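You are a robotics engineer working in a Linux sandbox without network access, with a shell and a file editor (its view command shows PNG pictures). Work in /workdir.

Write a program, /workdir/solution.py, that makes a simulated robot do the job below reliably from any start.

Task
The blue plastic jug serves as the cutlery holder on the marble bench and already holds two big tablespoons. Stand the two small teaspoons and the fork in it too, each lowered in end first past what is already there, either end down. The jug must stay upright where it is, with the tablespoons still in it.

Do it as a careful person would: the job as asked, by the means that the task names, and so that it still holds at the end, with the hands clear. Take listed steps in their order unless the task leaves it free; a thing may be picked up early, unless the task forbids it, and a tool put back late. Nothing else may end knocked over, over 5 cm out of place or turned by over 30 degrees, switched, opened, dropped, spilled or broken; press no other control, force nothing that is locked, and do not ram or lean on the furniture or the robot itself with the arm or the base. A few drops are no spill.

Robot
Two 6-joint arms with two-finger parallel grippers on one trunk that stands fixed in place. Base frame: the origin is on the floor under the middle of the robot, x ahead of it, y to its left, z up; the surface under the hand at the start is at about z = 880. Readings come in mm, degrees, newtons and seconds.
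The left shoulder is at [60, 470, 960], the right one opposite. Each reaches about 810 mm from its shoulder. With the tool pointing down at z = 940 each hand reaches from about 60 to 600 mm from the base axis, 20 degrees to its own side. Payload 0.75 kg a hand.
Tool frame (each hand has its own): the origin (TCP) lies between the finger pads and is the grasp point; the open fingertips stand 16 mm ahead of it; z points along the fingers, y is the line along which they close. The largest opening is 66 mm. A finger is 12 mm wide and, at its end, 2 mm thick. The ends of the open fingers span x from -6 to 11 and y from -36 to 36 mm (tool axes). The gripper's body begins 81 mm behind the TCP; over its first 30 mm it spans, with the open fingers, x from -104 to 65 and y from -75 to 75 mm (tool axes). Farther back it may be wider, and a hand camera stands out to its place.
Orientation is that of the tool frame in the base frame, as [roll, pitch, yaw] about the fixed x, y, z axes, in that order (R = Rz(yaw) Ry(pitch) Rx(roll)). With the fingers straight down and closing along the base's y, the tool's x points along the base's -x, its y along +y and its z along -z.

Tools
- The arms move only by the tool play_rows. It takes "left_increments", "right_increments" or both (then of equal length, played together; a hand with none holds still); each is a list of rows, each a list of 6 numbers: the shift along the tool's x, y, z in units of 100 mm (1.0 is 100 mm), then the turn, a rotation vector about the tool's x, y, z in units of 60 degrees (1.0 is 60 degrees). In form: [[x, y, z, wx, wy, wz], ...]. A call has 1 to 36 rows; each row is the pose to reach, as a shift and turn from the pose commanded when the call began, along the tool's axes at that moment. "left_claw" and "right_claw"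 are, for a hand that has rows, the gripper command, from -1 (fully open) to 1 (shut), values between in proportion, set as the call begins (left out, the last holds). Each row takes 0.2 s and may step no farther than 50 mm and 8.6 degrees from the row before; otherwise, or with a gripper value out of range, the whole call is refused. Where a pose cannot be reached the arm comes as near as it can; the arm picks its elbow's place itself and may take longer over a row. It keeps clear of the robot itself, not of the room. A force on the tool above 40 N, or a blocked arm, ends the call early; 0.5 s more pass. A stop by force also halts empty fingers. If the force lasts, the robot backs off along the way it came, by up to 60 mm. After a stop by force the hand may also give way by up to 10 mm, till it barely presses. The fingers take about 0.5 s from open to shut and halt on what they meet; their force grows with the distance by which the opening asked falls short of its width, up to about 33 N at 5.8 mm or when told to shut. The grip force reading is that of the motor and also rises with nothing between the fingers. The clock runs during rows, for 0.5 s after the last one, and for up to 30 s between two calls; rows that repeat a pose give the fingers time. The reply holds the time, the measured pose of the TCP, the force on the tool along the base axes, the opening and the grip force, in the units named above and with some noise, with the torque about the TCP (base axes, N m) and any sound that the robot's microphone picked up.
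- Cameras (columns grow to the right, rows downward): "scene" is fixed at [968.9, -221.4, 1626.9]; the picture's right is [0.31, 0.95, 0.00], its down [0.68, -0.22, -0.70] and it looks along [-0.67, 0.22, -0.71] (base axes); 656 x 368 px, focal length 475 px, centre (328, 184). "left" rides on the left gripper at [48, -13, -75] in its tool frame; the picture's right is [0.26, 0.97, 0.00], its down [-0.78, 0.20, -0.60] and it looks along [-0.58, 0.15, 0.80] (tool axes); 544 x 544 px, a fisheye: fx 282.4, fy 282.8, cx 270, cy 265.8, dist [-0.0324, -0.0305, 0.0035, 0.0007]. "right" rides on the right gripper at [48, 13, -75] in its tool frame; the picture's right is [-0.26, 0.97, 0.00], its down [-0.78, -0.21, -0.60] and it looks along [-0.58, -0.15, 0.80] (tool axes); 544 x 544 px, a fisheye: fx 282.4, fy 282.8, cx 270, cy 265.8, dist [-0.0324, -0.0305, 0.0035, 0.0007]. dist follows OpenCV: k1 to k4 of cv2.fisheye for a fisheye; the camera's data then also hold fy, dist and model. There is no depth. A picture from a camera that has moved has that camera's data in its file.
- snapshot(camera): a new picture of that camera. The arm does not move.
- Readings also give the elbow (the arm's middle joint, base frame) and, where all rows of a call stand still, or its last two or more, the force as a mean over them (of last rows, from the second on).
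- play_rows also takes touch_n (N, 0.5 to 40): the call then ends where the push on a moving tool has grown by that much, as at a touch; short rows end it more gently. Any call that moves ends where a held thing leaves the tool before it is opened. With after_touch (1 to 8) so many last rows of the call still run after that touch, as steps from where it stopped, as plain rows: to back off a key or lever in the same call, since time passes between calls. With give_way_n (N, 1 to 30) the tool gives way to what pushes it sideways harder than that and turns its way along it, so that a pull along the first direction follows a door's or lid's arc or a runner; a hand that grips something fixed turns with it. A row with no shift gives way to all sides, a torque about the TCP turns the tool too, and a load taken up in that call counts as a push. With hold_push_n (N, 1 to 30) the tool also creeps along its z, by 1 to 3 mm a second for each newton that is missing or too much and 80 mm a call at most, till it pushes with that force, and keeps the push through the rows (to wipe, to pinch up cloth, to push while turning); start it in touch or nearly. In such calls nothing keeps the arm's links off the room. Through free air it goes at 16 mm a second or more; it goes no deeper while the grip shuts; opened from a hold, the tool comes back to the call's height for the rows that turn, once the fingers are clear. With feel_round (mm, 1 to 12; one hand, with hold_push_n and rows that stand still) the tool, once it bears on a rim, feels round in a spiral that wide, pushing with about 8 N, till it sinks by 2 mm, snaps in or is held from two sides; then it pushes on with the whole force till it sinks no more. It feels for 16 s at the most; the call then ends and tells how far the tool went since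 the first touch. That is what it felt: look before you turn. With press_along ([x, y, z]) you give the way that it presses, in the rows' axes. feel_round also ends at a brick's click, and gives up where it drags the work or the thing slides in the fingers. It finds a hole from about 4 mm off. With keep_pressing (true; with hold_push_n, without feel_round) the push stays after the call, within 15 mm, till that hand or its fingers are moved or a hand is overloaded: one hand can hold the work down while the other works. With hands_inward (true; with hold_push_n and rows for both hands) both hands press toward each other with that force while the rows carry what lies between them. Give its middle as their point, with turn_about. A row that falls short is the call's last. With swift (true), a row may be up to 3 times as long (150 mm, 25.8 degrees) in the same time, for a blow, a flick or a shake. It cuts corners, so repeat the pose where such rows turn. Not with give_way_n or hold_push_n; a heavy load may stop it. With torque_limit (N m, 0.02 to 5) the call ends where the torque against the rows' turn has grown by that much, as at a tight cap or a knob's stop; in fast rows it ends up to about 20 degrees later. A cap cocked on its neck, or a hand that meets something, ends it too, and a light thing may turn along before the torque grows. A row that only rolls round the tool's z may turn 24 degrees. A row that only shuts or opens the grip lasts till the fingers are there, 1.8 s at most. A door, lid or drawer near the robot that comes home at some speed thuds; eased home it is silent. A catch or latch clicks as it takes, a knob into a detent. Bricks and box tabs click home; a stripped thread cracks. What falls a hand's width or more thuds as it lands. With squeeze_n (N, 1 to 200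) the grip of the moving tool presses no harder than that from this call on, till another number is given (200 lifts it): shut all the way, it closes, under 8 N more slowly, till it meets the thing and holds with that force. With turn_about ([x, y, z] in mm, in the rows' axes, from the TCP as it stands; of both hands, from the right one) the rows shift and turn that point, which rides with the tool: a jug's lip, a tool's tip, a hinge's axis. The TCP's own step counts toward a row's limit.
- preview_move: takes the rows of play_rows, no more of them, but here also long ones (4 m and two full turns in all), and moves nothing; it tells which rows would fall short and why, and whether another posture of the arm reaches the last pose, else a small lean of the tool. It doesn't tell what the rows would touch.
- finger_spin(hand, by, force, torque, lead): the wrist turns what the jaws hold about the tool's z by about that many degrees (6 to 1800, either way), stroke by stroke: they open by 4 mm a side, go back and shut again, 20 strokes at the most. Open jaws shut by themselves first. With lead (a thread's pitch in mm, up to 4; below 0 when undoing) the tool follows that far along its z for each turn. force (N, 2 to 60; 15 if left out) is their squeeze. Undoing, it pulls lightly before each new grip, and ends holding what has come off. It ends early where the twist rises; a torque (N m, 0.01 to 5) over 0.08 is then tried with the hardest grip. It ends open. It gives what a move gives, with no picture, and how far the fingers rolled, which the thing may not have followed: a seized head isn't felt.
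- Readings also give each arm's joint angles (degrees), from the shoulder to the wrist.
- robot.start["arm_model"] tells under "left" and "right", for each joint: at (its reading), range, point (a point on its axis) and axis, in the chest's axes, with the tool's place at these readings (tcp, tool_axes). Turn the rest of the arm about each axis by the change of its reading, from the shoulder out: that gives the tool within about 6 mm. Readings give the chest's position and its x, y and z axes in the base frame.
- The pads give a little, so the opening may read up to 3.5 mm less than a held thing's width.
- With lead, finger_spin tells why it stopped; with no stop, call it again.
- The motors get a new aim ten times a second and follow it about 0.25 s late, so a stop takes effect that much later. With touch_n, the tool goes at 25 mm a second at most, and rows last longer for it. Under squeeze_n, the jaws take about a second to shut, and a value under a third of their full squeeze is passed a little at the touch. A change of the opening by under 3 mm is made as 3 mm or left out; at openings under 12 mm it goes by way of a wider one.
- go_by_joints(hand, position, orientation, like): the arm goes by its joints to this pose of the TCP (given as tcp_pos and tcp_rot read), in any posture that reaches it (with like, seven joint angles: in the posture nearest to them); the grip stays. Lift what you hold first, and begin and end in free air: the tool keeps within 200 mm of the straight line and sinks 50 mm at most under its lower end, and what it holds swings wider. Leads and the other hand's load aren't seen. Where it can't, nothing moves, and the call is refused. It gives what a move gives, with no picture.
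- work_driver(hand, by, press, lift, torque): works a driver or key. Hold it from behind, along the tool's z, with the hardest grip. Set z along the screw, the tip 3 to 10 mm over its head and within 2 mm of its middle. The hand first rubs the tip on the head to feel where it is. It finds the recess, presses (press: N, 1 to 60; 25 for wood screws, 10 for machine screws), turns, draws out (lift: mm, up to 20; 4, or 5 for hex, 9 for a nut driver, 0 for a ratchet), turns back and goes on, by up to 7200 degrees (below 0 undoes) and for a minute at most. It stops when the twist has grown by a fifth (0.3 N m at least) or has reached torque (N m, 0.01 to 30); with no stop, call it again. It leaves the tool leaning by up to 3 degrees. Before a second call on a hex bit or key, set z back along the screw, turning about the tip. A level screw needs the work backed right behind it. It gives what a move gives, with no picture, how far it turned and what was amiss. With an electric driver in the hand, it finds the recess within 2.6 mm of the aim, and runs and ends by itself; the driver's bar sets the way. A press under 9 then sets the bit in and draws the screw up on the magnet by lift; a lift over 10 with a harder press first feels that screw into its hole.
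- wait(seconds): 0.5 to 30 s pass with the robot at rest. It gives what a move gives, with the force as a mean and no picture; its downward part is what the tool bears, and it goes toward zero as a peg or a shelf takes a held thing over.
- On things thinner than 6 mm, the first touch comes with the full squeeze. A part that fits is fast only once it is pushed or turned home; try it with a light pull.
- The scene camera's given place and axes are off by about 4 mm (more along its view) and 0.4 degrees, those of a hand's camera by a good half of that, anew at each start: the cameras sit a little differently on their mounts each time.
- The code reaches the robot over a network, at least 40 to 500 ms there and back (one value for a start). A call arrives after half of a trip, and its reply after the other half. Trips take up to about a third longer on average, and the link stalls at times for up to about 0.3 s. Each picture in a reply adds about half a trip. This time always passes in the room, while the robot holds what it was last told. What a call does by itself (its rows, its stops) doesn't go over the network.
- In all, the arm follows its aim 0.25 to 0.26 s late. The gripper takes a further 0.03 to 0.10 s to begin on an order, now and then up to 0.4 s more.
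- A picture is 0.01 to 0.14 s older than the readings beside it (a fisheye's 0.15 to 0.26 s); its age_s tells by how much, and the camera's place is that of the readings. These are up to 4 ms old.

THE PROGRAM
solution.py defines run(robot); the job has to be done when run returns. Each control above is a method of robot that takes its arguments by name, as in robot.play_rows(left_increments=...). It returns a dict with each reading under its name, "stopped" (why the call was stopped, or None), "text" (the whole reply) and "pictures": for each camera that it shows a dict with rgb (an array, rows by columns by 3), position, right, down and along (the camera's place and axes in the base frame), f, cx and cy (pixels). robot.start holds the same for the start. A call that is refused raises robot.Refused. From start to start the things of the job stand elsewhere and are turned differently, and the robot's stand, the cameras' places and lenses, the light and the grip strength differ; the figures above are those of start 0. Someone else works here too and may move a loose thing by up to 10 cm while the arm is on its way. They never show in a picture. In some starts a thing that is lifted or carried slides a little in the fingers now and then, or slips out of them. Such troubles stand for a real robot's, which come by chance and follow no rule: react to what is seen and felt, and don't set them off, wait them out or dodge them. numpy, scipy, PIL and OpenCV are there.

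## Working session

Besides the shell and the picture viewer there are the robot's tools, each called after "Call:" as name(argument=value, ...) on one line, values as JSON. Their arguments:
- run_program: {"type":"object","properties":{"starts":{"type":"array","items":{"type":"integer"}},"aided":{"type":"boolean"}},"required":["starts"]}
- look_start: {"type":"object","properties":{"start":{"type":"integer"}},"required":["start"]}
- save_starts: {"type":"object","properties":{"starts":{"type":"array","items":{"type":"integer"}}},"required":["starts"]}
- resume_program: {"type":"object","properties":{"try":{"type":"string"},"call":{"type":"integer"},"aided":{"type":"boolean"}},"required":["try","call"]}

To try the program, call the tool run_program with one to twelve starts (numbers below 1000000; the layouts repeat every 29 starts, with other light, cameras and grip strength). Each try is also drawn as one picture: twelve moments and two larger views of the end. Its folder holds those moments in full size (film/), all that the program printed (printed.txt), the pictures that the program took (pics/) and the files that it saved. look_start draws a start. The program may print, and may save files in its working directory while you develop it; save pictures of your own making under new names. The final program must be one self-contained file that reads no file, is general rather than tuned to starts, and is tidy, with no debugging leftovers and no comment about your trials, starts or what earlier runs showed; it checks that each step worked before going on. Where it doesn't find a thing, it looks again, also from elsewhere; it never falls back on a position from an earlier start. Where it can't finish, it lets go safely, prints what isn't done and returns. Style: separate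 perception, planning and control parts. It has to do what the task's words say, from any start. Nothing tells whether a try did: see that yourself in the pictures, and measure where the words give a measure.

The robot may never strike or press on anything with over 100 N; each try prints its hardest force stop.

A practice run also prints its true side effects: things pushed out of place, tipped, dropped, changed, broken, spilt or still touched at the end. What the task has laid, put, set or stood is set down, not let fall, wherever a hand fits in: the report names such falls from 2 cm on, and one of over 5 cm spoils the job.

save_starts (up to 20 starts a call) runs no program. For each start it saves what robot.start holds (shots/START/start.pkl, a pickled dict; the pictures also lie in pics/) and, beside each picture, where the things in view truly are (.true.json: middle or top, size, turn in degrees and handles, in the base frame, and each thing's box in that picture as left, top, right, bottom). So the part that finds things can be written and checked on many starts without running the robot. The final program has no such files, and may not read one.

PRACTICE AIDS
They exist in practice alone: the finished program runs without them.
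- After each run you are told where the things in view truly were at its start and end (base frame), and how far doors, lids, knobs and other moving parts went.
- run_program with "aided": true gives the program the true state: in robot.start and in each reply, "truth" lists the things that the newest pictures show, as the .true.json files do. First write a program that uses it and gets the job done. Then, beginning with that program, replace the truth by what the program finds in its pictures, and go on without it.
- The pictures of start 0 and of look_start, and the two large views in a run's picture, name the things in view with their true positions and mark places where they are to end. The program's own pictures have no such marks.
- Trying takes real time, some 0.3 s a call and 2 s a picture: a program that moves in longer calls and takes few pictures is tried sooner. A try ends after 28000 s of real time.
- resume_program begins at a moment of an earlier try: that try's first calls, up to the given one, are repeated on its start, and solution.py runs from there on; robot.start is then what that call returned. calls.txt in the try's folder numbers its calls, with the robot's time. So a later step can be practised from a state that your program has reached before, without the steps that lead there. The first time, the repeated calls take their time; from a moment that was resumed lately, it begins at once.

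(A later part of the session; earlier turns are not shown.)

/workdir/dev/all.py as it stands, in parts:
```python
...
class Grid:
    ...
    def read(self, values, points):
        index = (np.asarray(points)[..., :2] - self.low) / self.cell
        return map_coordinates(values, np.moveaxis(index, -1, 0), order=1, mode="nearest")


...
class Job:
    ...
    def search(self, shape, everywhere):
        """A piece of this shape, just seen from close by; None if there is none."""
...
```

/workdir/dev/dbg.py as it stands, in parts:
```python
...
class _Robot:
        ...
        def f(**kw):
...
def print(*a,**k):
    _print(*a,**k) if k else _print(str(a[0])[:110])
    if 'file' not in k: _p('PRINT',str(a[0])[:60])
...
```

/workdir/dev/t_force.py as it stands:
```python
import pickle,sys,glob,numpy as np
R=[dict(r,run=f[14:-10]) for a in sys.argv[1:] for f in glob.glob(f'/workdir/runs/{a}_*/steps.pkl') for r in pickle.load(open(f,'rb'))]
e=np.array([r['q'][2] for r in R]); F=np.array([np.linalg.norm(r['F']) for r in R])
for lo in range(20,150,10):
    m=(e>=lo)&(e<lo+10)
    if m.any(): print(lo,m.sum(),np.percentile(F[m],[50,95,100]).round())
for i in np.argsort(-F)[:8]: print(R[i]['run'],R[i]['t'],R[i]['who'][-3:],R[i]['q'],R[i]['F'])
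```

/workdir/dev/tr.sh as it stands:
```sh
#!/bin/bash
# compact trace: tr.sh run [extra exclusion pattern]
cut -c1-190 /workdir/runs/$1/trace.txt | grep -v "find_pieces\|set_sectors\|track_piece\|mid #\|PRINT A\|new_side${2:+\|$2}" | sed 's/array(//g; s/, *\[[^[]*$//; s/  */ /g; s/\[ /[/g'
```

```bash
cd /workdir; dev/tr.sh 020_start22 | cut -c1-170 | sed -n 1,140p
```

```text
[22] fit_rim #1 ([412.2, 68. , 1009.3]), [-8.2, -1. , -0.7])
[22] in jug tablespoon r29 side252 z964 [884.0, 1045.0] tilt117
[22] in jug tablespoon r41 side233 z971 [880.0, 1061.0] tilt95
[41] plan_move left c9.5 from68 lean-30 spin0 roll0 t(440,430,30)0.00 
[71] touch_down err [-1. 0.2 -0.1] from [-2.7 -0. 11.1]
[71] steps 0.8 1.3 3.0 1.9 1.4 1.4 1.3 0.1 -0.0 -0.0 | F 2 3 7 6 6 6 7 6 9 14 10
[73] grip left 0.0 -> 6.8 F25.1 at [507.2 309.8 895.8] [-1.2, 2.1, 8.9] q[8. 26. 91. 34. 64. 78.] 
[76] held #7 w 6.6 model [508. 299.6 932. ] true-model [-0. -1.6 -1. ] dyaw0 dtilt-1 [927.0, 935.0] jug [415.0, 69.0]
[100] touch_down err [-0.8 -0.4 -0.5] from [-0.3 0.1 13.5]
[100] steps 2.4 1.9 2.0 1.6 1.6 1.7 2.4 0.2 0.1 0.1 -0.0 | F 5 4 6 5 5 6 5 6 8 10 14 11
[103] grip left 22.0 -> 21.1 F0.1 at [445.5 434.3 895.4] [5.9, 2.0, 4.6] q[-2. 29. 85. 14. 92. 25.] 
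[108] plan_move left c5.0 from19 lean48.0 spin0.0 roll0.0 
[142] touch_down err [0.2 -0.7 -3.9] from [-0.8 -0.4 14.8]
[142] steps 3.2 1.0 2.1 1.2 2.2 1.9 2.7 2.0 2.1 0.1 0.1 0.1 | F 7 6 6 6 7 6 6 6 7 10 15 20 8
[144] grip left 0.0 -> 10.1 F25.0 at [388.1 402.7 896.7] [-2.5, 0.2, 8.8] q[36. -1. 142. -76. 45. 126.] 
[147] held #11 w 10.0 model [430.7 425. 934.5] true-model [5.3 3. 1.5] dyaw1 dtilt0 [932.0, 940.0] jug []
[160] fit_rim #12 ([414.3, 65.9, 1009.9]), [2.1, -2.1, -0.1])
[165] held #13 w 10.0 model [429.4 100.6 1086.3] true-model [1.6 0.4 -3.3] dyaw1 dtilt1 [1020.0, 1146.0] jug []
[165] find_pivot #14 0 
[165] rim #15 [412.2 68.8 1008.6] [-1. -0.5 0. ] 7/24
[169] rim #16 [415.3 68. 1007. ] [-0.8 -1.1 0. ] 6/20
[172] rim #17 [409.7 67.1 1010.1] [-1.6 1.4 -0.1] 14/27
[174] rim #18 [410.6 68. 1008.4] [-1.1 0.5 -0.2] 32/47
[197] touch_down err [1.9 1. 5.4] from [0.2 0.2 25.6]
[197] steps -0.1 2.1 1.2 -0.0 3.6 1.0 1.1 2.9 1.4 2.0 0.7 2.7 0.7 0.7 0.2 -0.0 | F 6 4 5 4 5 4 6 5 4 5 4 5 5 4 6 8 -3
[197] held #19 w 10.0 model [438.3 90. 948.9] true-model [-0.3 -0. -2.9] dyaw1 dtilt1 [883.0, 1008.0] jug [415.0, 69.0]
[200] grip left 22.0 -> 22.0 F0.1 at [430.7 88.5 998.2] [4.3, -6.7, 0.1] q[58. 31. 62. -33. 83. -90.] 
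[200] placed [16.1 13.5 4. ] side 40.0 swing [-12. -10.5 0. ] c5.0
[208] fit_rim #20 ([413. , 65.3, 1009. ]), [0.7, -2.7, -1. ])
[208] in jug teaspoon r35 side45 z945 [883.0, 1007.0] tilt79
[208] in jug tablespoon r41 side233 z971 [880.0, 1061.0] tilt95
[208] in jug tablespoon r29 side252 z964 [884.0, 1045.0] tilt117
[212] plan_move left c4.2 from19 lean48.0 spin0.0 roll0.0 
[246] touch_down err [9.5 1. -2.8] from [4. 1.1 15.4]
[246] steps 1.9 2.1 1.2 2.0 1.3 2.1 1.8 2.2 1.7 1.8 0.1 -0.0 -0.0 | F 1 2 2 2 4 4 6 5 4 5 6 9 13 10
[249] grip left 0.0 -> 10.4 F25.1 at [397.8 327.7 897.6] [-3.5, 2.9, 7.9] q[1. 23. 106. 44. 82. -138.] 
[251] held #24 w 10.4 model [367.1 284.7 932.2] true-model [-6.1 -7.7 -0.2] dyaw-1 dtilt-1 [928.0, 936.0] jug [415.0, 69.0]
[259] fit_rim #25 ([419.5, 63.8, 1008.6]), [6.5, -1.5, -1.4])
[264] held #26 w 10.4 model [452.7 46.3 1083. ] true-model [0.3 2.7 -10. ] dyaw2 dtilt1 [1011.0, 1136.0] jug []
[264] find_pivot #27 -1 
[264] rim #28 [417.6 65.1 1009.1] [-0.3 -0.5 0. ] 10/21
[269] rim #29 [414.2 68.2 1018.5] [0.2 2.1 0. ] 11/20
[271] rim #30 [409.2 70.7 1010.3] [0.8 2.4 0. ] 13/20
[274] rim #31 [411.2 68.5 1009.7] [-0.5 1.5 0.1] 38/50
[294] touch_down err [0.9 -2.6 9.2] from [0.5 -0.5 28.7]
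[294] steps 2.5 1.6 1.8 2.7 1.2 2.4 0.8 2.5 0.7 2.8 -0.1 0.1 0.5 -0.0 | F 6 8 7 7 8 6 6 7 6 7 8 9 9 12 4
[294] held #32 w 10.3 model [444.4 48.5 954.8] true-model [-1.4 2.5 -8.8] dyaw1 dtilt-0 [884.0, 1008.0] jug []
[297] grip left 22.0 -> 22.4 F0.0 at [434.4 53.4 1003.5] [0.7, -0.1, 0.3] q[53. 19. 83. -21. 45. -146.] 
[297] placed [23.4 -13.5 4. ] side 330.0 swing [0. 0. 0.] c3.9
[304] fit_rim #33 ([414.9, 65.3, 1007.7]), [2. , -0. , -2.3])
[304] in jug teaspoon r39 side323 z945 [883.0, 1008.0] tilt80
[304] in jug teaspoon r35 side45 z945 [883.0, 1007.0] tilt79
[304] in jug tablespoon r41 side233 z971 [880.0, 1061.0] tilt95
[304] in jug tablespoon r27 side253 z964 [880.0, 1048.0] tilt114
[319] plan_move right c8.0 from100 lean0 spin0 roll0 f(380,-230,75)0.00 
[353] touch_down err [1.5 -0.1 -2.1] from [-0.2 -1.7 12.5]
[353] steps 2.0 1.5 2.1 1.5 1.4 1.5 2.6 1.9 0.1 -0.0 -0.0 | F 5 8 6 6 7 7 7 6 11 16 19 12
[355] grip right 0.0 -> 6.5 F25.0 at [406.1 -223.6 896.8] [-0.7, 1.8, 7.6] q[35. 20. 94. 1. 67. -7.] 
[357] held #37 w 6.5 model [399.6 -232.9 932.3] true-model [1.4 4.9 -1.3] dyaw-0 dtilt-2 [927.0, 935.0] jug [415.0, 69.0]
[378] touch_down err [1.8 -1.2 0.5] from [0.7 -0.7 14.3]
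[378] steps 1.2 1.8 2.0 2.2 1.7 1.7 2.9 0.3 0.1 -0.1 -0.0 | F 6 6 7 6 5 7 6 9 12 17 18 6
[380] grip right 22.0 -> 21.8 F0.0 at [386.3 -224.8 896.9] [-2.8, -4.5, 3.9] q[37. 16. 101. -0. 62. -38.] 
[387] plan_move right c4.8 from68 lean48.0 spin0.0 roll0.0 
[420] touch_down err [-0.1 0.5 -1. ] from [-1.5 0.2 13.8]
[420] steps 1.8 1.9 1.9 1.6 1.6 1.8 1.7 1.8 0.6 0.1 -0.0 | F 6 5 6 6 7 7 7 6 7 10 11 8
[423] grip right 0.0 -> 8.1 F24.5 at [381.3 -263. 904.1] [4.1, -0.2, 7.6] q[12. 5. 132. 75. 46. -121.] 
[425] held #41 w 8.1 model [388.3 -232.4 936.1] true-model [-3.3 5.4 -6.1] dyaw-0 dtilt-1 [927.0, 934.0] jug [415.0, 69.0]
[436] fit_rim #42 ([411.8, 64.4, 1005.3]), [-3.1, -0.9, -4.7])
[441] held #43 w 8.1 model [392.2 71.8 1115.7] true-model [-2.2 6.2 -1.7] dyaw-1 dtilt1 [1018.0, 1209.0] jug [415.0, 69.0]
[441] rim #44 [413.3 63. 1004.1] [0.5 0.3 0. ] 10/17
[444] rim #45 [413.9 63.4 1010.6] [1.2 0.5 0. ] 14/26
[447] rim #46 [416.3 63.6 1011.6] [1.6 -0.4 -0.1] 23/38
[450] rim #47 [417.5 62.4 1012.1] [1.1 -0.9 -0.1] 25/39
[456] call 258 play_rows STOP stopped in row 2 (right hand): the force on the tool passed its limit at 40 N (the reading []
[457] touch_down err [0.1 3.2 5.9] from [-0.5 2.2 20.5]
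[457] steps 1.2 3.0 | F 10 9 10
[457] PRINT Setback: the right arm stopped: stopped in row 2 (right hand
[458] call 260 play_rows STOP stopped in row 4 (right hand): the force on the tool passed its limit at 40 N (the reading []
[460] PRINT Setback: the right arm stopped: stopped in row 4 (right hand
[462] call 262 play_rows STOP stopped in row 8 (right hand): the force on the tool passed its limit at 40 N (the reading []
[463] PRINT Setback: the right arm stopped: stopped in row 8 (right hand
[494] touch_down err [1. 0.6 -1.4] from [0.4 -1. 12.2]
[494] steps 2.1 0.6 1.9 1.8 2.2 0.6 3.1 1.2 0.3 -0.3 0.1 | F 7 6 7 7 7 7 8 7 8 9 13 6
[497] grip right 22.0 -> 22.0 F0.0 at [381.9 -262.4 903.9] [2.8, 0.3, 0.6] q[13. 4. 134. 75. 41. -118.] 
[517] fit_rim #49 ([412. , 67.4, 1008.8]), [-8.4, -1.6, -1.2])
[517] in jug teaspoon r39 side323 z945 [883.0, 1008.0] tilt80
[517] in jug teaspoon r35 side45 z945 [883.0, 1007.0] tilt78
[517] in jug tablespoon r29 side252 z964 [884.0, 1044.0] tilt117
[517] in jug tablespoon r41 side233 z971 [880.0, 1061.0] tilt95
[527] plan_move right c6.8 from68 lean48.0 spin0.0 roll0.0 
[562] touch_down err [-0.9 -0.8 -1.4] from [-2.2 0.5 14.3]
[562] steps 2.1 2.7 1.7 2.4 0.4 1.6 2.9 1.6 0.2 0.1 -0.0 | F 7 7 7 6 5 6 5 6 8 10 17 12
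[564] grip right 0.0 -> 8.2 F24.7 at [385. -267.2 904.1] [-2.3, -1.0, 7.9] q[11. 5. 133. 77. 44. -121.] 
[566] held #53 w 8.2 model [394.8 -234.4 935.5] true-model [-2.8 7.4 -5.5] dyaw1 dtilt-1 [925.0, 935.0] jug [415.0, 69.0]
[577] fit_rim #54 ([412.1, 64.6, 1006.1]), [0.1, -2.8, -3.9])
[582] held #55 w 8.2 model [394.2 69.8 1120.6] true-model [-1.2 6.2 -4.6] dyaw-1 dtilt2 [1020.0, 1211.0] jug [415.0, 69.0]
[582] rim #56 [413.4 62. 1006.3] [0.6 0.3 0. ] 7/17
[586] rim #57 [415.5 64.2 1011.4] [1.8 -0.2 -0. ] 19/31
[588] rim #58 [416.9 63.3 1011.9] [1.5 -0.7 -0.1] 24/38
[591] rim #59 [418.3 62.5 1012.2] [1.2 -1.4 -0. ] 25/38
[594] call 325 play_rows STOP stopped in row 2 (right hand): the force on the tool passed its limit at 40 N (the reading []
[596] touch_down err [-1.9 3.4 4.9] from [-2. 2.7 17.2]
[596] steps | F 9
[596] PRINT Setback: the right arm stopped: stopped in row 2 (right hand
[597] call 327 play_rows STOP stopped in row 4 (right hand): the force on the tool passed its limit at 40 N (the reading []
[598] PRINT Setback: the right arm stopped: stopped in row 4 (right hand
[600] call 329 play_rows STOP stopped in row 4 (right hand): the force on the tool passed its limit at 40 N (the reading []
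[601] PRINT Setback: the right arm stopped: stopped in row 4 (right hand
[602] call 331 play_rows STOP stopped in row 4 (right hand): the force on the tool passed its limit at 40 N (the reading []
[604] PRINT Setback: the right arm stopped: stopped in row 4 (right hand
[605] call 333 play_rows STOP stopped in row 3 (right hand): the force on the tool passed its limit at 40 N (the reading []
[606] PRINT Setback: the right arm stopped: stopped in row 3 (right hand
[608] call 335 play_rows STOP stopped in row 4 (right hand): the force on the tool passed its limit at 40 N (the reading []
[609] PRINT Setback: the right arm stopped: stopped in row 4 (right hand
[640] touch_down err [0.6 0.6 -2.1] from [-1.9 -0.1 14.6]
[640] steps 2.5 2.2 2.3 1.4 1.6 3.1 0.9 2.0 0.5 0.1 0.1 | F 7 8 6 7 7 6 6 7 7 10 12 5
[643] grip right 22.0 -> 22.2 F0.0 at [385.1 -263.9 903.6] [2.6, 0.3, 0.1] q[14. 3. 135. 79. 38. -119.] 
[662] fit_rim #61 ([412.1, 67.7, 1008.9]), [-8.1, -1. , -1.1])
[662] in jug teaspoon r39 side323 z945 [883.0, 1008.0] tilt80
[662] in jug teaspoon r35 side45 z945 [883.0, 1007.0] tilt78
[662] in jug tablespoon r30 side250 z964 [881.0, 1048.0] tilt115
[662] in jug tablespoon r41 side233 z971 [880.0, 1061.0] tilt95
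[673] plan_move right c11.0 from100 lean0 spin0 roll0 f(380,-230,105)0.00 (2.0s)
[708] touch_down err [1.8 0.1 -2. ] from [0.6 0.4 14.1]
[708] steps 2.3 1.9 1.2 2.3 1.0 2.3 2.5 1.7 0.9 -0.0 -0.0 -0.0 | F 7 6 7 6 6 6 7 7 6 12 17 19 13
[710] grip right 0.0 -> 6.5 F24.6 at [391.9 -223.5 896.6] [0.9, 1.8, 10.2] q[36. 18. 98. 2. 66. -34.] 
[713] held #65 w 6.5 model [391.1 -234.5 930.8] true-model [0.9 5.5 -0.8] dyaw-1 dtilt-1 [926.0, 935.0] jug [415.0, 69.0]
[733] touch_down err [-0.5 1.8 0.2] from [-1.7 0.3 12.7]
[733] steps 1.8 1.4 1.8 3.0 1.8 1.6 1.0 0.1 -0.0 -0.0 | F 7 6 7 7 6 6 6 11 13 18 10
[735] grip right 22.0 -> 20.4 F0.1 at [378.8 -220.5 897. ] [6.1, 3.5, 7.4] q[38. 15. 102. 0. 62. -67.] 
[742] plan_move right c8.6 from118 lean48.0 spin180.0 roll0.0 
[782] touch_down err [0.5 -1.4 -1.6] from [0.7 -1.2 13.5]
[782] steps 2.1 1.9 3.0 1.8 1.8 2.1 2.3 0.1 -0.0 -0.0 | F 6 6 6 6 6 6 6 7 9 12 10
[784] grip right 0.0 -> 5.3 F24.8 at [371.3 -198.4 898.3] [-6.4, -8.8, 6.8] q[56. 38. 77. -33. 101. 134.] 
[786] held #69 w 5.3 model [377.1 -223.5 929. ] true-model [2.9 2.5 1. ] dyaw1 dtilt-3 [926.0, 934.0] jug [415.0, 69.0]
[791] fit_rim #70 ([412.2, 64.3, 1005.7]), [0.1, -3.3, -4.3])
[797] held #71 w 5.3 model [393.6 72.7 1120. ] true-model [-2.6 6.3 -1. ] dyaw-1 dtilt1 [1023.0, 1214.0] jug [415.0, 69.0]
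[797] rim #72 [413.7 62.1 1005. ] [0.6 0.4 0. ] 5/7
[800] rim #73 [415.4 64. 1011.3] [1.9 0.1 0. ] 25/33
[803] rim #74 [416.8 62.9 1011.6] [1.4 -0.5 -0.1] 22/32
```

```bash
cd /workdir; python3 dev/sum.py 020; python3 dev/t_force.py 019 020; dev/tr.sh 020_start21 "in jug table" | cut -c1-170 | sed -n 1,90p
```

```text
11 r21 p-4 dt3 z0 e13|r27 p0 dt1 z0 e4|r22 p dt-1 z0 e-1
    end: t945 t946 f978 T moved [2, 2] [ 517] calls 352
20 r21 p0 dt0 z-1 e6|r27 p1 dt1 z0 e6|r26 p dt2 z0 e2
    end: t945 t946 f978 T moved [3, 0] [ 294] calls 182
21 r27 p-1 dt2 z0 e-1|r27 p2 dt-5 z18 e23|r22 p dt-3 z8 e-5
    end: t926 t936 f977 T moved [1, 3] [ 382] calls 225
22 r21 p0 dt1 z-1 e5|r27 p-1 dt-0 z0 e9|!right arm stopped: stopped in row 2 |!right arm stopped: stopped in row 4 |!right arm stopped: stopped in row 8 |!right arm stopped: stopped in row 2 |!right arm stopped: stopped in row 4 |!right arm stopped: stopped in row 4 |!right arm stopped: stopped in row 4 |!right arm stopped: stopped in row 3 |!right arm stopped: stopped in row 4 |!right arm stopped: stopped in row 4 |!right arm stopped: stopped in row 7 |!left arm stopped: left hand out of r|!left arm stopped: stopped in row 4 (|!left arm stopped: stopped in row 4 (|r22 p dt-2 z0 e-1
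    end: t945 t945 f978 T moved [2, 0] [1096] calls 574
23 !teaspoon cannot be taken where it li|r24 p2 dt0 z5 e8|!e is no way into the jug for the tea|r21 p3 dt-1 z11 e0|r26 p dt1 z0 e-8
    end: t943 t944 f979 T moved [1, 0] [ 589] calls 366
24 !e is nothing in the left hand.|r18 p8 dt-1 z0 e-5|r24 p5 dt-7 z0 e-2|r26 p dt1 z0 e6
    end: t945 t945 f978 T moved [1, 0] [ 593] calls 354
25 r27 p1 dt2 z0 e6|r21 p1 dt-1 z0 e8|r26 p dt0 z0 e-0
    end: t945 t946 f978 T moved [1, 1] [ 413] calls 256
26 r24 p3 dt-5 z0 e5|r27 p0 dt-0 z0 e4|r26 p dt-6 z0 e2
    end: t927 t943 f979 T moved [1, 3] [ 280] calls 184
27 r21 p-2 dt4 z-1 e5|r27 p-3 dt3 z0 e9|r26 p dt-3 z2 e16
    end: t938 t929 f978 T moved [2, 1] [ 538] calls 314
28 r27 p1 dt2 z-1 e2|r27 p2 dt0 z0 e-3|r22 p dt2 z0 e-0
    end: t945 t928 f979 T moved [10, 6] [ 372] calls 223
20 26 [26. 34. 41.]
30 196 [30. 37. 38.]
40 348 [27. 35. 38.]
50 461 [22. 30. 33.]
60 621 [10. 26. 29.]
70 461 [ 9. 23. 25.]
80 388 [ 8. 19. 22.]
90 508 [ 9. 18. 22.]
100 428 [ 7. 17. 21.]
110 207 [ 7. 17. 23.]
120 198 [ 7. 15. 25.]
130 235 [ 8. 16. 25.]
140 86 [ 7. 15. 22.]
020_start22 593.3 ['stand_in_jug', 'lower_into_jug', 'follow'] [ 55.   46.1  29.8  10.7  72.  158.1] [22.1, 32.8, 9.0]
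020_start25 382.5 ['stand_in_jug', 'lower_into_jug', 'follow'] [ 44.3  42.8  43.1  22.   54.4 148.3] [27.8, 25.7, 5.8]
020_start23 163.0 ['stand_in_jug', 'lower_into_jug', 'follow'] [ 45.7  43.1  39.5  18.2  72.6 144.4] [25.6, -27.2, 7.2]
020_start22 447.1 ['stand_in_jug', 'lower_into_jug', 'follow'] [ 55.5  38.   36.1   9.6  67.6 158.2] [-19.6, -29.0, -14.5]
020_start22 588.4 ['stand_in_jug', 'lower_into_jug', 'follow'] [ 55.3  39.3  33.3   9.7  69.8 158.5] [-18.8, -29.1, -15.3]
020_start22 803.0 ['stand_in_jug', 'lower_into_jug', 'follow'] [ 55.6  37.7  37.4   9.2  66.9 158.4] [-19.1, -28.8, -14.9]
019_start13 144.2 ['_touch', 'touch_down', 'aim_at'] [ 52.8  45.2  34.8 -32.5 109.8 -77.2] [21.5, -29.8, 7.4]
020_start21 362.0 ['_touch', 'touch_down', 'aim_at'] [  67.5   46.9   34.1  -40.5   90.5 -100.3] [12.7, 34.5, 6.7]
[21] fit_rim #1 ([374.8, 23.1, 1006.9]), [1.3, -0.2, -3.1])
[25] plan_move left c7.8 from68 lean0 spin180 roll0 t(320,250,60)0.00 
[54] touch_down err [0.3 -0.1 1.3] from [-0.6 -0.4 13.5]
[54] steps 0.8 2.4 1.8 1.5 2.6 2.9 0.3 0.2 -0.2 -0.1 | F 4 6 7 6 7 7 7 10 18 22 10
[56] grip left 0.0 -> 7.0 F26.9 at [293.8 238.3 896.8] [1.5, 0.9, 9.5] q[43. 3. 119. 3. 58. -53.] 
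[58] held #5 w 6.8 model [294.2 233.7 930.6] true-model [2.8 -0.7 -1.6] dyaw0 dtilt-1 [924.0, 934.0] jug []
[76] touch_down err [0.9 0.4 0.3] from [0.1 0.9 13.7]
[76] steps 1.1 1.8 1.9 2.0 2.5 1.9 1.4 0.3 0.5 -0.0 -0.0 | F 5 6 6 6 7 6 6 7 14 19 23 12
[78] grip left 22.0 -> 21.0 F0.1 at [320.8 248.9 896.5] [-2.0, 1.7, 5.2] q[40. 5. 117. -0. 58. -80.] 
[83] plan_move left c4.1 from19 lean48.0 spin0.0 roll0.0 
[120] touch_down err [0. 0.9 -4.9] from [0.3 0.1 14.2]
[120] steps 2.4 2.2 1.8 2.7 1.0 2.5 1.4 1.7 2.1 1.2 0.1 -0.0 -0.0 | F 5 4 6 6 7 6 5 5 6 6 9 11 14 11
[122] grip left 0.0 -> 10.0 F27.0 at [288.2 208.1 892.6] [-4.9, 2.6, 9.9] q[68. 24. 102. -34. 88. 139.] 
[124] held #9 w 10.0 model [312.2 247.2 924.3] true-model [9.8 -1.2 7.7] dyaw-1 dtilt-1 [928.0, 936.0] jug []
[140] fit_rim #10 ([374.7, 31.1, 1001.2]), [-0.2, 8. , -8.8])
[144] held #11 w 10.0 model [398.2 48.3 1079. ] true-model [2.8 -3.3 3. ] dyaw-1 dtilt3 [1018.0, 1145.0] jug []
[144] find_pivot #12 -1 
[144] rim #13 [372.9 31.6 997.7] [-0.3 -0.6 0. ] 16/23
[146] rim #14 [376.8 32.1 1002.4] [-0.8 -1.7 0.1] 13/19
[149] rim #15 [369.6 30.8 1007.2] [-1.7 1.7 -0.1] 11/17
[151] rim #16 [371.7 33.4 1005.1] [-0.5 0.7 0. ] 35/49
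[152] held #17 w 9.8 model [407.4 34.4 958.6] true-model [2.6 -3.4 5.4] dyaw1 dtilt4 [902.0, 1027.0] jug [377.0, 29.0]
[167] touch_down err [2.2 0.8 -0.6] from [0.8 0.1 17.9]
[167] steps -0.1 0.9 1.8 1.7 1.8 1.4 2.2 1.7 1.9 1.1 2.2 1.8 0.1 | F -4 -1 5 4 5 6 6 6 5 6 4 5 7 7
[167] held #18 w 9.8 model [409.2 34.8 940.2] true-model [1.8 -3.8 5.8] dyaw-0 dtilt2 [884.0, 1008.0] jug [377.0, 29.0]
[169] grip left 22.0 -> 21.8 F0.1 at [399.6 34.2 989. ] [1.5, -2.7, 1.4] q[63. 28. 70. -35. 68. -107.] 
[169] placed [27. 0. 4.] side 0.0 swing [-13.1 -9.2 0. ] c4.1
[177] fit_rim #19 ([371.7, 26.1, 1006.5]), [-3.1, 3. , -3.5])
[177] in jug teaspoon r3 side180 z926 [882.0, 970.0] tilt139
[177] placed [27. 0. 4.] side 195.0 swing [-13.1 -9.2 0. ] c4.1
[183] plan_move left c7.0 from19 lean43.0 spin0.0 roll0.0 
[209] touch_down err [0.4 2. -1. ] from [-0.5 0.9 12.4]
[209] steps 0.6 2.2 2.7 1.7 2.0 1.7 2.2 0.1 0.2 -0.0 | F 5 5 5 5 5 6 5 6 9 10 6
[211] grip left 0.0 -> 9.8 F27.6 at [429.3 345.1 903.7] [-0.3, 2.4, 7.7] q[-2. 22. 103. 45. 79. -129.] 
[214] held #23 w 9.8 model [414.4 299.8 938.7] true-model [-7.4 -2.8 -9.7] dyaw1 dtilt-5 [925.0, 933.0] jug []
[223] fit_rim #24 ([374.4, 31.9, 1001.5]), [2.7, 5.7, -8.5])
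[226] held #25 w 9.8 model [395.5 54. 1086.4] true-model [4.5 -4. 4.6] dyaw-1 dtilt5 [1028.0, 1155.0] jug []
[226] find_pivot #26 2 
[228] rim #27 [373.7 29.4 991. ] [0.6 -0.9 0. ] 15/27
[231] rim #28 [369.6 31.9 992.7] [1. 0.5 -0. ] 13/20
[233] rim #29 [373.1 35.3 998.3] [1.1 -0.6 -0. ] 21/30
[235] rim #30 [374.6 34.1 999.4] [0.5 -1.2 -0. ] 24/47
[237] held #31 w 9.8 model [410. 40.1 961.3] true-model [1. -5.1 3.7] dyaw0 dtilt0 [903.0, 1027.0] jug []
[244] touch_down err [7.6 1. 23. ] from [1.8 0.3 26.5]
[244] steps 0.3 1.0 0.3 0.3 0.8 0.7 0.1 | F 10 10 13 12 16 16 16 8
[244] held #32 w 9.5 model [416.9 40.4 958. ] true-model [-2.9 -5.4 6. ] dyaw1 dtilt-5 [902.0, 1026.0] jug []
[246] grip left 22.0 -> 21.5 F0.1 at [402.1 40.2 996. ] [-2.7, 6.5, 0.6] q[64. 31. 65. -37. 75. -99.] 
[246] placed [26.6 4.7 4. ] side 10.0 swing [-13.1 -9.2 0. ] c5.5
[255] fit_rim #33 ([371.6, 26.2, 1006.4]), [-0.1, 0.1, -3.6])
[255] in jug teaspoon r4 side166 z926 [882.0, 970.0] tilt139
[255] in jug teaspoon r35 side353 z941 [879.0, 1003.0] tilt93
[290] plan_move right c5.7 from68 lean43.0 spin0.0 roll0.0 (2.2s)
[331] touch_down err [0.5 0. 2.4] from [-0.5 -0.4 13. ]
[331] steps 1.1 1.5 1.7 2.1 2.7 1.3 -0.0 -0.0 0.2 | F 4 6 7 6 7 5 8 11 15 8
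[333] grip right 0.0 -> 7.5 F26.6 at [318.7 -184.8 893.3] [-4.5, -1.6, 8.3] q[32. 3. 132. 64. 34. -105.] 
[335] held #41 w 7.5 model [322.1 -157. 914.8] true-model [4.9 -2. 7.2] dyaw-1 dtilt-2 [917.0, 927.0] jug []
[343] fit_rim #42 ([377.5, 37. , 1015.3]), [5.9, 10.8, 5.3])
[348] held #43 w 7.5 model [391.8 -12.3 1124.9] true-model [1.2 -7.7 1.1] dyaw-1 dtilt-3 [1031.0, 1221.0] jug []
[348] rim #44 [383.1 35.9 1014.9] [0.2 1.6 0. ] 11/19
[350] rim #45 [383. 37. 1015.8] [0.5 1.7 0.1] 8/17
[353] rim #46 [382.7 33.6 1015.9] [-0.4 1.8 0. ] 8/15
[354] rim #47 [384.1 32.7 1021.4] [0. 1.6 -0. ] 7/41
[356] held #48 w 7.5 model [412.3 11.7 994.2] true-model [0.7 -6.7 1.8] dyaw-1 dtilt-3 [900.0, 1092.0] jug [377.0, 29.0]
[363] touch_down err [1.4 3.7 -5.2] from [0.6 2.8 3.6]
[363] steps 0.2 2.3 0.3 1.9 3.8 0.3 | F 6 6 6 2 5 7 6
[363] held #49 w 7.5 model [413.2 12.7 985.5] true-model [0.8 -6.7 2.5] dyaw0 dtilt-3 [892.0, 1083.0] jug [377.0, 29.0]
[365] grip right 22.0 -> 21.5 F0.0 at [401. 14.7 1017.4] [12.1, 31.3, 5.3] q[68. 46. 35. -40. 90. -100.] 
[365] placed [16.9 -14.1 4. ] side 320.0 swing [13.6 -8.5 0. ] c5.7
[372] fit_rim #50 ([383.2, 33.7, 1008.8]), [11.6, 7.5, -1.2])
[372] in jug teaspoon r4 side166 z926 [882.0, 970.0] tilt139
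[372] in jug teaspoon r25 side23 z936 [878.0, 994.0] tilt101
[372] in jug fork r41 side332 z977 [883.0, 1071.0] tilt76
[382] calls 225
```

```bash
cd /workdir; cat > dev/t_lean.py <<'E'
import sys,re,glob,math
for a in sys.argv[1:]:
  for d in sorted(glob.glob(f'/workdir/runs/{a}_*'),key=lambda d:int(d.split('start')[1])):
    try: L=open(d+'/trace.txt').read().replace('[ ','[').split('\n')
    except: continue
    held=None; out=[]; pend=None; seen=[]
    for i,l in enumerate(L):
        if 'held #' in l: held=l
        if 'plan_move' in l: mv=l
        if 'placed' in l and held and 'from19' in mv:
            m=re.search(r'dyaw(\S+) dtilt(\S+) \[(\d+)',held); f=[float(x) for x in re.search(r'placed \[([^\]]*)\]',l)[1].split()]
            side=float(re.search(r'side (\S+)',l)[1]); held=None
            B=[]
            for k in L[i+1:i+12]:
                if 'in jug teaspoon' in k: B.append(tuple(map(int,re.search(r'r(\d+) side(\d+) z(\d+).*tilt(\d+)',k).groups())))
                if 'plan_move' in k: break
            out.append(f"r{math.hypot(*f[:2]):.0f} s{side:.0f} "+(f"dt{m[2]} z{int(m[3])-884}" if m else '?')+' -> '+' '.join(f'(r{b[0]} s{b[1]} z{b[2]} t{b[3]})' for b in B))
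    print(d[14:],' || '.join(out))
E
python3 dev/t_lean.py 018 019 020
```

```text
018_start0 r27 s20 dt-3 z9 -> (r38 s28 z946 t81) || r17 s340 dt-2 z5 -> (r33 s340 z944 t74) (r38 s28 z946 t81)
018_start1 r21 s30 dt4 z3 -> (r34 s60 z943 t93) || r27 s330 dt4 z3 -> (r34 s60 z943 t93) (r30 s276 z941 t93)
018_start3 r21 s230 dt0 z-1 -> (r33 s235 z945 t78) (r33 s235 z945 t78) || r24 s290 dt-3 z7 -> (r35 s301 z945 t76) (r34 s232 z945 t78)
018_start4 r17 s60 dt3 z0 -> (r35 s63 z945 t77) || r27 s350 dt1 z0 -> (r39 s21 z944 t90) (r35 s63 z945 t77)
018_start6 r24 s220 dt5 z132 -> (r39 s217 z946 t80) || r24 s290 dt-0 z0 -> (r39 s217 z946 t80) (r37 s286 z945 t79)
018_start7 r27 s30 dt-1 z6 -> (r38 s32 z945 t79) || r17 s230 dt0 z1 -> (r38 s32 z945 t79) (r35 s233 z945 t77) (r38 s32 z945 t79)
018_start8 r21 s280 dt2 z0 -> (r37 s284 z945 t78)
018_start10 r24 s290 dt3 z0 -> (r37 s292 z945 t78) || r17 s260 dt3 z4 -> (r30 s221 z943 t90) (r30 s246 z940 t103)
019_start8 r21 s280 dt3 z-1 -> (r37 s279 z946 t80) || r27 s350 dt-1 z0 -> (r29 s36 z941 t98) (r37 s279 z946 t80)
019_start11 r13 s300 dt-24 z-1 -> (r7 s352 z928 t42) || r13 s350 dt-32 z-1 -> (r11 s0 z930 t44) (r9 s27 z933 t48)
019_start12 r27 s40 dt1 z0 -> (r41 s43 z946 t82) || r27 s220 dt1 z-1 -> (r41 s43 z946 t82) (r16 s120 z935 t127)
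019_start13 r24 s70 dt-3 z-1 -> (r35 s68 z945 t77) || r27 s0 dt1 z3 -> (r34 s73 z945 t78) (r32 s39 z942 t92)
019_start14 r27 s280 dt2 z0 -> (r30 s236 z941 t90) || r27 s100 dt1 z0 -> (r31 s148 z942 t97) (r30 s236 z941 t90)
019_start15 r17 s30 dt1 z0 -> (r33 s27 z945 t75) || r24 s240 dt-2 z-1 -> (r33 s27 z945 t75) (r4 s124 z927 t136)
019_start16 r21 s210 dt2 z-1 -> (r36 s198 z944 t90) || r27 s280 dt-3 z0 -> (r31 s327 z941 t103) (r36 s198 z944 t90)
019_start17 r17 s30 dt-5 z0 -> (r30 s30 z944 t72) || r24 s320 dt-7 z0 -> (r30 s34 z944 t72) (r33 s319 z945 t75)
019_start18 r13 s0 dt-2 z-1 -> (r30 s356 z944 t71) || r17 s230 dt-4 z0 -> (r33 s231 z945 t75) (r30 s358 z944 t71)
019_start19 r21 s60 dt-1 z0 -> (r34 s66 z945 t77) || r27 s350 dt-3 z0 -> (r34 s66 z945 t77) (r29 s299 z940 t94) (r34 s66 z945 t77)
020_start11 r21 s60 dt3 z0 -> (r35 s59 z945 t76) || r27 s350 dt1 z0 -> (r36 s60 z945 t76) (r39 s350 z946 t81)
020_start20 r21 s220 dt0 z-1 -> (r36 s228 z945 t78) || r27 s290 dt1 z0 -> (r36 s228 z945 t78) (r39 s291 z946 t80)
020_start21 r27 s0 dt2 z0 -> (r3 s180 z926 t139) || r27 s10 dt-5 z18 -> (r4 s166 z926 t139) (r35 s353 z941 t93)
020_start22 r21 s40 dt1 z-1 -> (r35 s45 z945 t79) || r27 s330 dt-0 z0 -> (r39 s323 z945 t80) (r35 s45 z945 t79)
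020_start23 r24 s280 dt0 z5 -> (r37 s283 z945 t79) || r21 s320 dt-1 z11 -> (r33 s317 z943 t90) (r34 s343 z944 t91)
020_start24 r18 s290 dt-1 z0 -> (r34 s294 z945 t76) || r24 s0 dt-7 z0 -> (r38 s6 z945 t79) (r34 s294 z945 t76)
020_start25 r27 s290 dt2 z0 -> (r39 s293 z946 t80) || r21 s350 dt-1 z0 -> (r36 s350 z945 t77) (r39 s293 z946 t80)
020_start26 r24 s90 dt-5 z0 -> (r36 s85 z945 t77) || r27 s220 dt-0 z0 -> (r40 s223 z946 t81) (r36 s85 z945 t77)
020_start27 r21 s230 dt4 z-1 -> (r37 s225 z945 t79) || r27 s290 dt3 z0 -> (r37 s225 z945 t79) (r38 s284 z945 t80)
020_start28 r27 s20 dt2 z-1 -> (r11 s100 z928 t135) || r27 s200 dt0 z0 -> (r37 s202 z945 t78) (r11 s100 z928 t135)
```

```bash
cd /workdir; cut -c1-190 runs/020_start23/trace.txt | grep -v "  rim #\|steps\|in jug table" | sed 's/array(//g; s/  */ /g; s/\[ /[/g' | sed -n 1,75p; grep -m2 -h "passed its limit" runs/020_start22/*.txt | cut -c1-400
```

```text
[11] find_pieces #0 f(536,-174,111)0.68 t(388,299,84)0.58 t(585,-134,27)0.32 f(344,90,87)0.26 (5.7s)
[22] fit_rim #1 ([457. , 5.2, 1007.6]), [11.7, -8.6, -2.4]), [0.1, -0. , 0. ])) 
[22] set_sectors stems [117, 123, 129, 135, 141] handle [120.] 
[26] find_pieces #2 t(401,294,84)0.78 t(439,468,57)0.18 f(422,433,39)0.17 t(383,300,60)0.17 (2.8s)
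[26] PRINT Setback: the teaspoon cannot be taken where it lies.
[33] find_pieces #3 f(536,-174,111)0.68 t(388,298,81)0.58 t(585,-134,27)0.32 f(344,90,87)0.25 (5.3s)
[44] fit_rim #4 ([459.8, 10.2, 1007.5]), [14.5, -3.5, -2.5]), [-0.6, -0.7, 0. ])) 
[44] set_sectors stems [123, 129, 135, 141] handle [120.] 
[53] find_pieces #5 t(402,289,84)0.68 t(471,162,-177)0.54 f(359,262,-87)0.15 t(266,313,-84)0.04 (2.8s)
[53] plan_move left c7.9 from68 lean0 spin180 roll0 t(470,340,60)0.00 
[64] track_piece #6 0.77 [393.8 285.3 880.9 83.6 -2.1 -0.2 -0. ] 
[66] track_piece mid #7 0.60 [391.7 289.3 880.5 78.4 -0.8 1.1 -5.1] 
[79] touch_down err [-0.2 -1.3 3.1] from [-0.6 -1.5 14.6]
[81] grip left 0.0 -> 7.0 F20.1 at [390.6 286.7 895.9] [0.1, 0.1, 10.3] q[30. 11. 109. -1. 60. -66.] 
[83] held #8 w 7.0 model [392.9 285.8 926.6] true-model [0.1 4.2 0.4] dyaw-3 dtilt-0 [923.0, 931.0] jug [451.0, 7.0]
[99] touch_down err [0.1 -0.7 0. ] from [-0.4 0.1 14. ]
[100] grip left 22.0 -> 19.8 F0.1 at [468.1 339.1 896. ] [-4.1, 1.6, 11.7] q[18. 20. 95. -0. 65. -102.] 
[106] find_pieces #9 t(473,343,60)0.77 t(465,165,-174)0.45 f(433,274,-120)0.27 f(420,282,-120)0.27 (2.9s)
[106] plan_move left c4.4 from19 lean48.0 spin0.0 roll0.0 
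[120] track_piece #10 0.60 [473.5 334.8 885.6 58.4 -0.3 2.5 -0. ] 
[122] track_piece mid #11 0.35 [474. 335.3 883.5 57.3 -0.4 3. -1. ] 
[138] touch_down err [0.9 0.6 -1.9] from [-0.3 1.7 14.5]
[140] grip left 0.0 -> 9.8 F19.9 at [447.5 293.4 896.5] [2.3, -3.5, 8.7] q[45. 26. 100. -52. 75. 129.] 
[142] held #12 w 9.8 model [471.8 333.3 927.5] true-model [-0.8 3.7 -1.5] dyaw1 dtilt-1 [921.0, 931.0] jug [451.0, 7.0]
[149] fit_rim #13 ([455.2, 7.5, 1004.6]), [-4.6, -2.7, -5.4]), [0.1, 0.1, 0. ])) 
[154] held #14 w 9.8 model [452.2 -10.7 1083. ] true-model [0.8 0.7 -0. ] dyaw-2 dtilt2 [1020.0, 1146.0] jug [451.0, 7.0]
[154] find_pivot #15 2 
[163] held #20 w 9.8 model [456.7 -28.3 955.4] true-model [0.3 3.3 0.6] dyaw-2 dtilt0 [894.0, 1018.0] jug [451.0, 7.0]
[169] touch_down err [0.5 -0.2 7.9] from [-0.2 -0.1 12.8]
[169] held #21 w 9.8 model [457.6 -28.6 950.5] true-model [0.4 2.6 0.5] dyaw-2 dtilt0 [889.0, 1013.0] jug [451.0, 7.0]
[171] grip left 22.0 -> 21.8 F0.1 at [456.6 -22.3 1001.1] [13.8, -14.0, 1.9] q[46. 43. 41. 19. 71. 144.] 
[171] placed [4.2 -23.6 4. ] side 280.0 swing [-12.1 -10.5 0. ] c4.7
[171] set_sectors stems [123, 129, 135, 141] handle [120.] 
[178] fit_rim #22 ([457.1, 4.6, 1008.4]), [-2.8, -5.6, -1.6]), [0.1, -0. , -0. ])) 
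[178] in jug teaspoon r37 side283 z945 [883.0, 1007.0] tilt79
[178] new_side 285.0 
[178] PRINT A teaspoon stands in the jug.
[181] find_pieces #23 t(466,162,-177)0.54 t(395,112,129)0.32 t(355,248,-87)0.25 t(413,85,-105)0.23 (3.0s)
[181] plan_move left c12.9 from68 lean0 spin180 roll0 t(470,190,-90)0.00 
[192] track_piece #24 0.74 [460.8 156.9 880.8 181.9 -0. 0.8 -0. ] 
[194] track_piece mid #25 0.74 [460. 158.7 881.1 180.7 0.8 1.1 -1.1] 
[205] touch_down err [-2.4 -1.4 2.5] from [-1.6 -0.7 11.5]
[207] grip left 0.0 -> 7.0 F20.1 at [460.7 160.5 895.5] [5.3, -2.5, 11.5] q[38. 33. 73. -0. 73. 40.] 
[209] held #26 w 7.0 model [464. 156. 927.3] true-model [1. 2. -0.3] dyaw-2 dtilt-0 [924.0, 931.0] jug [451.0, 7.0]
[228] touch_down err [1.4 0.2 -0.5] from [0.7 0.6 15.1]
[230] grip left 22.0 -> 20.0 F0.1 at [468.6 191.4 895.6] [6.7, -5.5, 14.9] q[34. 32. 76. 0. 73. 124.] 
[235] find_pieces #27 t(479,191,-90)0.86 t(398,108,129)0.33 t(438,135,66)0.33 f(362,142,-87)0.24 (3.0s)
[235] plan_move left c9.4 from19 lean48.0 spin0.0 roll0.0 
[249] track_piece #28 0.73 [468.9 192.5 875.6 269.4 2.7 -0.6 -0.1] 
[251] track_piece mid #29 0.54 [468.1 192.1 880.2 271.4 1.4 1. 2. ] 
[265] touch_down err [1.2 0.6 0.8] from [0. 0.5 14.3]
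[267] grip left 0.0 -> 9.8 F20.5 at [467.6 242.9 895.5] [-5.0, 2.1, 6.7] q[10. 24. 104. 61. 59. -117.] 
[269] held #30 w 9.8 model [471.2 193.7 929.1] true-model [0.8 0.3 0.9] dyaw-0 dtilt-1 [926.0, 934.0] jug [451.0, 7.0]
[279] fit_rim #31 ([448.9, 5.9, 1007.3]), [-8.2, 1.3, -2.7]), [0.5, 0.2, 0. ])) 
[283] held #32 w 9.2 model [470.6 4.9 1087.5] true-model [7.4 4.1 6.5] dyaw-1 dtilt8 [1032.0, 1155.0] jug [451.0, 7.0]
[283] find_pivot #33 9 
[283] PRINT Setback: there is no way into the jug for the teaspoon.
[307] touch_down err [0.4 -2.6 0.3] from [0.3 -0.7 14.9]
[309] grip left 22.0 -> 21.2 F0.0 at [468.9 240.9 895.8] [6.7, -0.3, 7.4] q[11. 24. 104. 60. 57. -114.] 
[318] find_pieces #34 f(536,-174,111)0.68 t(585,-134,27)0.32 f(344,90,87)0.27 t(622,-224,42)0.24 (5.8s)
[329] fit_rim #35 ([460.1, 9.3, 1006.8]), [14.1, -4.7, -3.2]), [-0.6, -0.8, 0. ])) 
[329] in jug teaspoon r37 side283 z945 [883.0, 1007.0] tilt79
[340] find_pieces #36 t(474,190,-90)0.86 t(583,318,-138)0.20 t(570,342,-123)0.20 f(357,238,90)0.18 (3.0s)
[340] plan_move left c11.3 from19 lean48.0 spin0.0 roll0.0 
[353] track_piece #37 0.69 [465. 196.1 875.8 270.9 2.8 0.1 -0. ] 
[355] track_piece mid #38 0.51 [464.8 195.7 880. 272.9 1.5 1.4 2.1] 
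[368] touch_down err [1.5 -0.3 1.1] from [-0.8 -0.7 12.5]
[370] grip left 0.0 -> 9.5 F20.3 at [463.4 246. 895.6] [2.1, 1.9, 7.7] q[10. 23. 106. 62. 58. -117.] 
[372] held #39 w 9.5 model [461.8 198.6 923.8] true-model [1.2 1.4 1.2] dyaw-1 dtilt-1 [922.0, 929.0] jug [451.0, 7.0]
[382] fit_rim #40 ([449.2, 6.5, 1006.8]), [-11. , -2.8, -3.2]), [0.5, 0.2, -0. ])) 
[385] held #41 w 9.2 model [470.8 3.3 1087.1] true-model [3.2 5.7 5.9] dyaw-1 dtilt2 [1030.0, 1155.0] jug [451.0, 7.0]
[385] find_pivot #42 3 
[423] touch_down err [-1.7 -0.9 0.2] from [-1.3 -1.6 23.4]
[423] held #47 w 8.8 model [472.7 -15.9 943. ] true-model [2.3 2.9 14. ] dyaw-2 dtilt-1 [895.0, 1020.0] jug [451.0, 7.0]
[425] grip left 22.0 -> 21.8 F0.1 at [471.1 -5.8 993.9] [-6.0, 6.2, -7.6] q[45. 38. 52. 15. 62. 157.] 
Setback: the right arm stopped: stopped in row 2 (right hand): the force on the tool passed its limit at 40 N 
Setback: the right arm stopped: stopped in row 4 (right hand): the force on the tool passed its limit at 40 N 
[  456]   call 258 play_rows STOP stopped in row 2 (right hand): the force on the tool passed its limit at 40 N (the reading []
[  458]   call 260 play_rows STOP stopped in row 4 (right hand): the force on the tool passed its limit at 40 N (the reading []
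```

```bash
cd /workdir; cut -c1-190 runs/020_start24/trace.txt | grep -v "  rim #\|in jug table" | sed 's/array(//g; s/  */ /g; s/\[ /[/g' | sed -n 1,42p
```

```text
[12] find_pieces #0 t(512,334,3)0.71 t(321,408,-81)0.46 t(440,134,123)0.37 f(267,-229,90)0.31 (4.9s)
[22] fit_rim #1 ([463.4, 73.4, 1009.9]), [5.1, -10.5, -0.1]), [0.2, 0.4, -0. ])) 
[22] set_sectors stems [93, 99, 105, 111, 117] handle [93. 96.] 
[24] find_pieces #2 t(522,336,3)0.67 t(337,411,-87)0.41 t(702,337,0)0.31 t(641,398,90)0.23 (2.8s)
[24] plan_move left c6.8 from19 lean43.0 spin0.0 roll0.0 
[35] track_piece #3 0.70 [500.3 319.4 889.9 -1.1 0.6 3.5 0. ] 
[37] track_piece mid #4 0.47 [498.1 305.5 881.9 -3.1 -5.4 6.5 -1.9] 
[54] touch_down err [0.5 -2.2 2.3] from [-0.1 -1.9 14.1]
[54] steps 2.4 1.6 1.6 2.8 1.0 1.8 0.3 0.4 0.2 -0.3 | F 5 6 6 6 5 5 6 9 12 15 5
[56] grip left 0.0 -> 0.0 F23.9 at [449. 305.1 897.7] [1.0, -1.8, 4.5] q[36. 7. 132. -91. 29. 112.] 
[58] grip left 36.0 -> 34.6 F0.1 at [451. 312.7 899.5] [-5.5, 7.8, 10.7] q[36. 6. 132. -90. 30. 111.] 
[60] PRINT Setback: there is nothing in the left hand.
[64] find_pieces #5 t(513,346,-12)0.61 t(321,408,-81)0.47 t(440,134,123)0.38 f(267,-229,90)0.30 (5.4s)
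[77] fit_rim #6 ([463.9, 72.6, 1011.6]), [5.6, -11.2, 1.6]), [0.1, 0. , 0. ])) 
[77] set_sectors stems [96, 102, 108, 114, 120] handle [96.] 
[80] find_pieces #7 t(524,348,-12)0.78 t(335,412,-84)0.43 t(700,337,0)0.33 t(641,396,90)0.27 (2.7s)
[80] plan_move left c7.5 from68 lean0 spin0 roll0 t(500,370,-45)0.00 
[91] track_piece #8 0.80 [505.9 348.4 884.9 348.2 0.9 3.7 0. ] 
[93] track_piece mid #9 0.72 [508.6 342.6 886.3 349.9 -1.6 2.7 2.1] 
[112] touch_down err [0.7 -1.1 -2.4] from [0.5 -0.9 15.4]
[112] steps 2.1 2.0 1.9 2.4 1.5 2.3 1.6 2.3 1.6 0.1 0.1 -0.1 | F 7 5 6 7 6 6 6 6 6 11 14 16 12
[114] grip left 0.0 -> 6.7 F30.6 at [516.5 342.4 896.3] [-3.3, 0.8, 7.0] q[17. 26. 85. -3. 67. 6.] 
[116] held #10 w 6.7 model [505.1 341.5 929.7] true-model [-0.1 1.5 -0.7] dyaw0 dtilt-2 [926.0, 933.0] jug []
[134] touch_down err [0.7 -0. -0.2] from [-0.6 0.2 14.3]
[134] steps 1.9 1.6 2.9 1.8 1.9 2.0 1.6 0.6 0.2 0.1 -0.1 | F 5 5 5 6 6 6 5 7 10 12 16 10
[136] grip left 22.0 -> 20.9 F0.0 at [503.2 362.4 896. ] [-0.9, -1.9, 12.0] q[14. 24. 88. 0. 68. -32.] 
[142] find_pieces #11 t(506,374,-45)0.85 t(540,424,-138)0.24 t(520,445,51)0.22 t(578,514,45)0.20 (2.8s)
[142] plan_move left c6.3 from19 lean48.0 spin0.0 roll0.0 
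[151] track_piece #12 0.83 [489.7 376.9 879.4 315.7 -1.3 -0. -0. ] 
[154] track_piece mid #13 0.72 [484. 370.1 878. 314.8 -3.7 2.9 -0.5] 
[170] touch_down err [0.5 0.1 -0.5] from [0. -0.1 15.4]
[170] steps 1.9 2.6 1.2 2.3 1.5 2.6 1.4 2.0 0.2 0.1 0.1 | F 6 6 7 6 6 6 5 6 6 9 13 7
[173] grip left 0.0 -> 10.1 F31.4 at [447.8 404.3 891.6] [-3.1, -2.0, 7.7] q[-6. 5. 135. 85. 33. -126.] 
[175] held #14 w 10.1 model [484.8 375. 924.8] true-model [11.2 -3. 5.2] dyaw1 dtilt-4 [926.0, 935.0] jug [454.0, 83.0]
[185] fit_rim #15 ([460.9, 76.3, 1016.3]), [-3. , 3.7, 6.3]), [0. , -0.1, -0. ])) 
[188] held #16 w 9.7 model [479.8 100.3 1091.8] true-model [5.2 11.7 -10.8] dyaw2 dtilt2 [1018.0, 1145.0] jug []
[188] find_pivot #17 8 
[230] touch_down err [-0. 0.7 -4.7] from [-0.3 -0.3 22.9]
[230] steps 1.2 1.8 2.7 1.4 1.6 0.9 1.8 2.3 2.3 2.9 1.6 1.5 0.5 1.9 1.6 1.6 | F 6 6 6 6 6 6 6 5 5 6 5 5 5 4 6 4 2
[230] held #22 w 9.4 model [468.3 46.1 941.2] true-model [-0.3 6.9 4.8] dyaw-1 dtilt-1 [884.0, 1007.0] jug [454.0, 83.0]
[232] grip left 22.0 -> 22.3 F0.0 at [464.3 49.7 993. ] [4.5, -3.4, -3.2] q[43. 32. 60. 9. 66. 151.] 
[232] placed [6.2 -16.9 4. ] side 290.0 swing [-11.2 -11.4 0. ] c5.2
```

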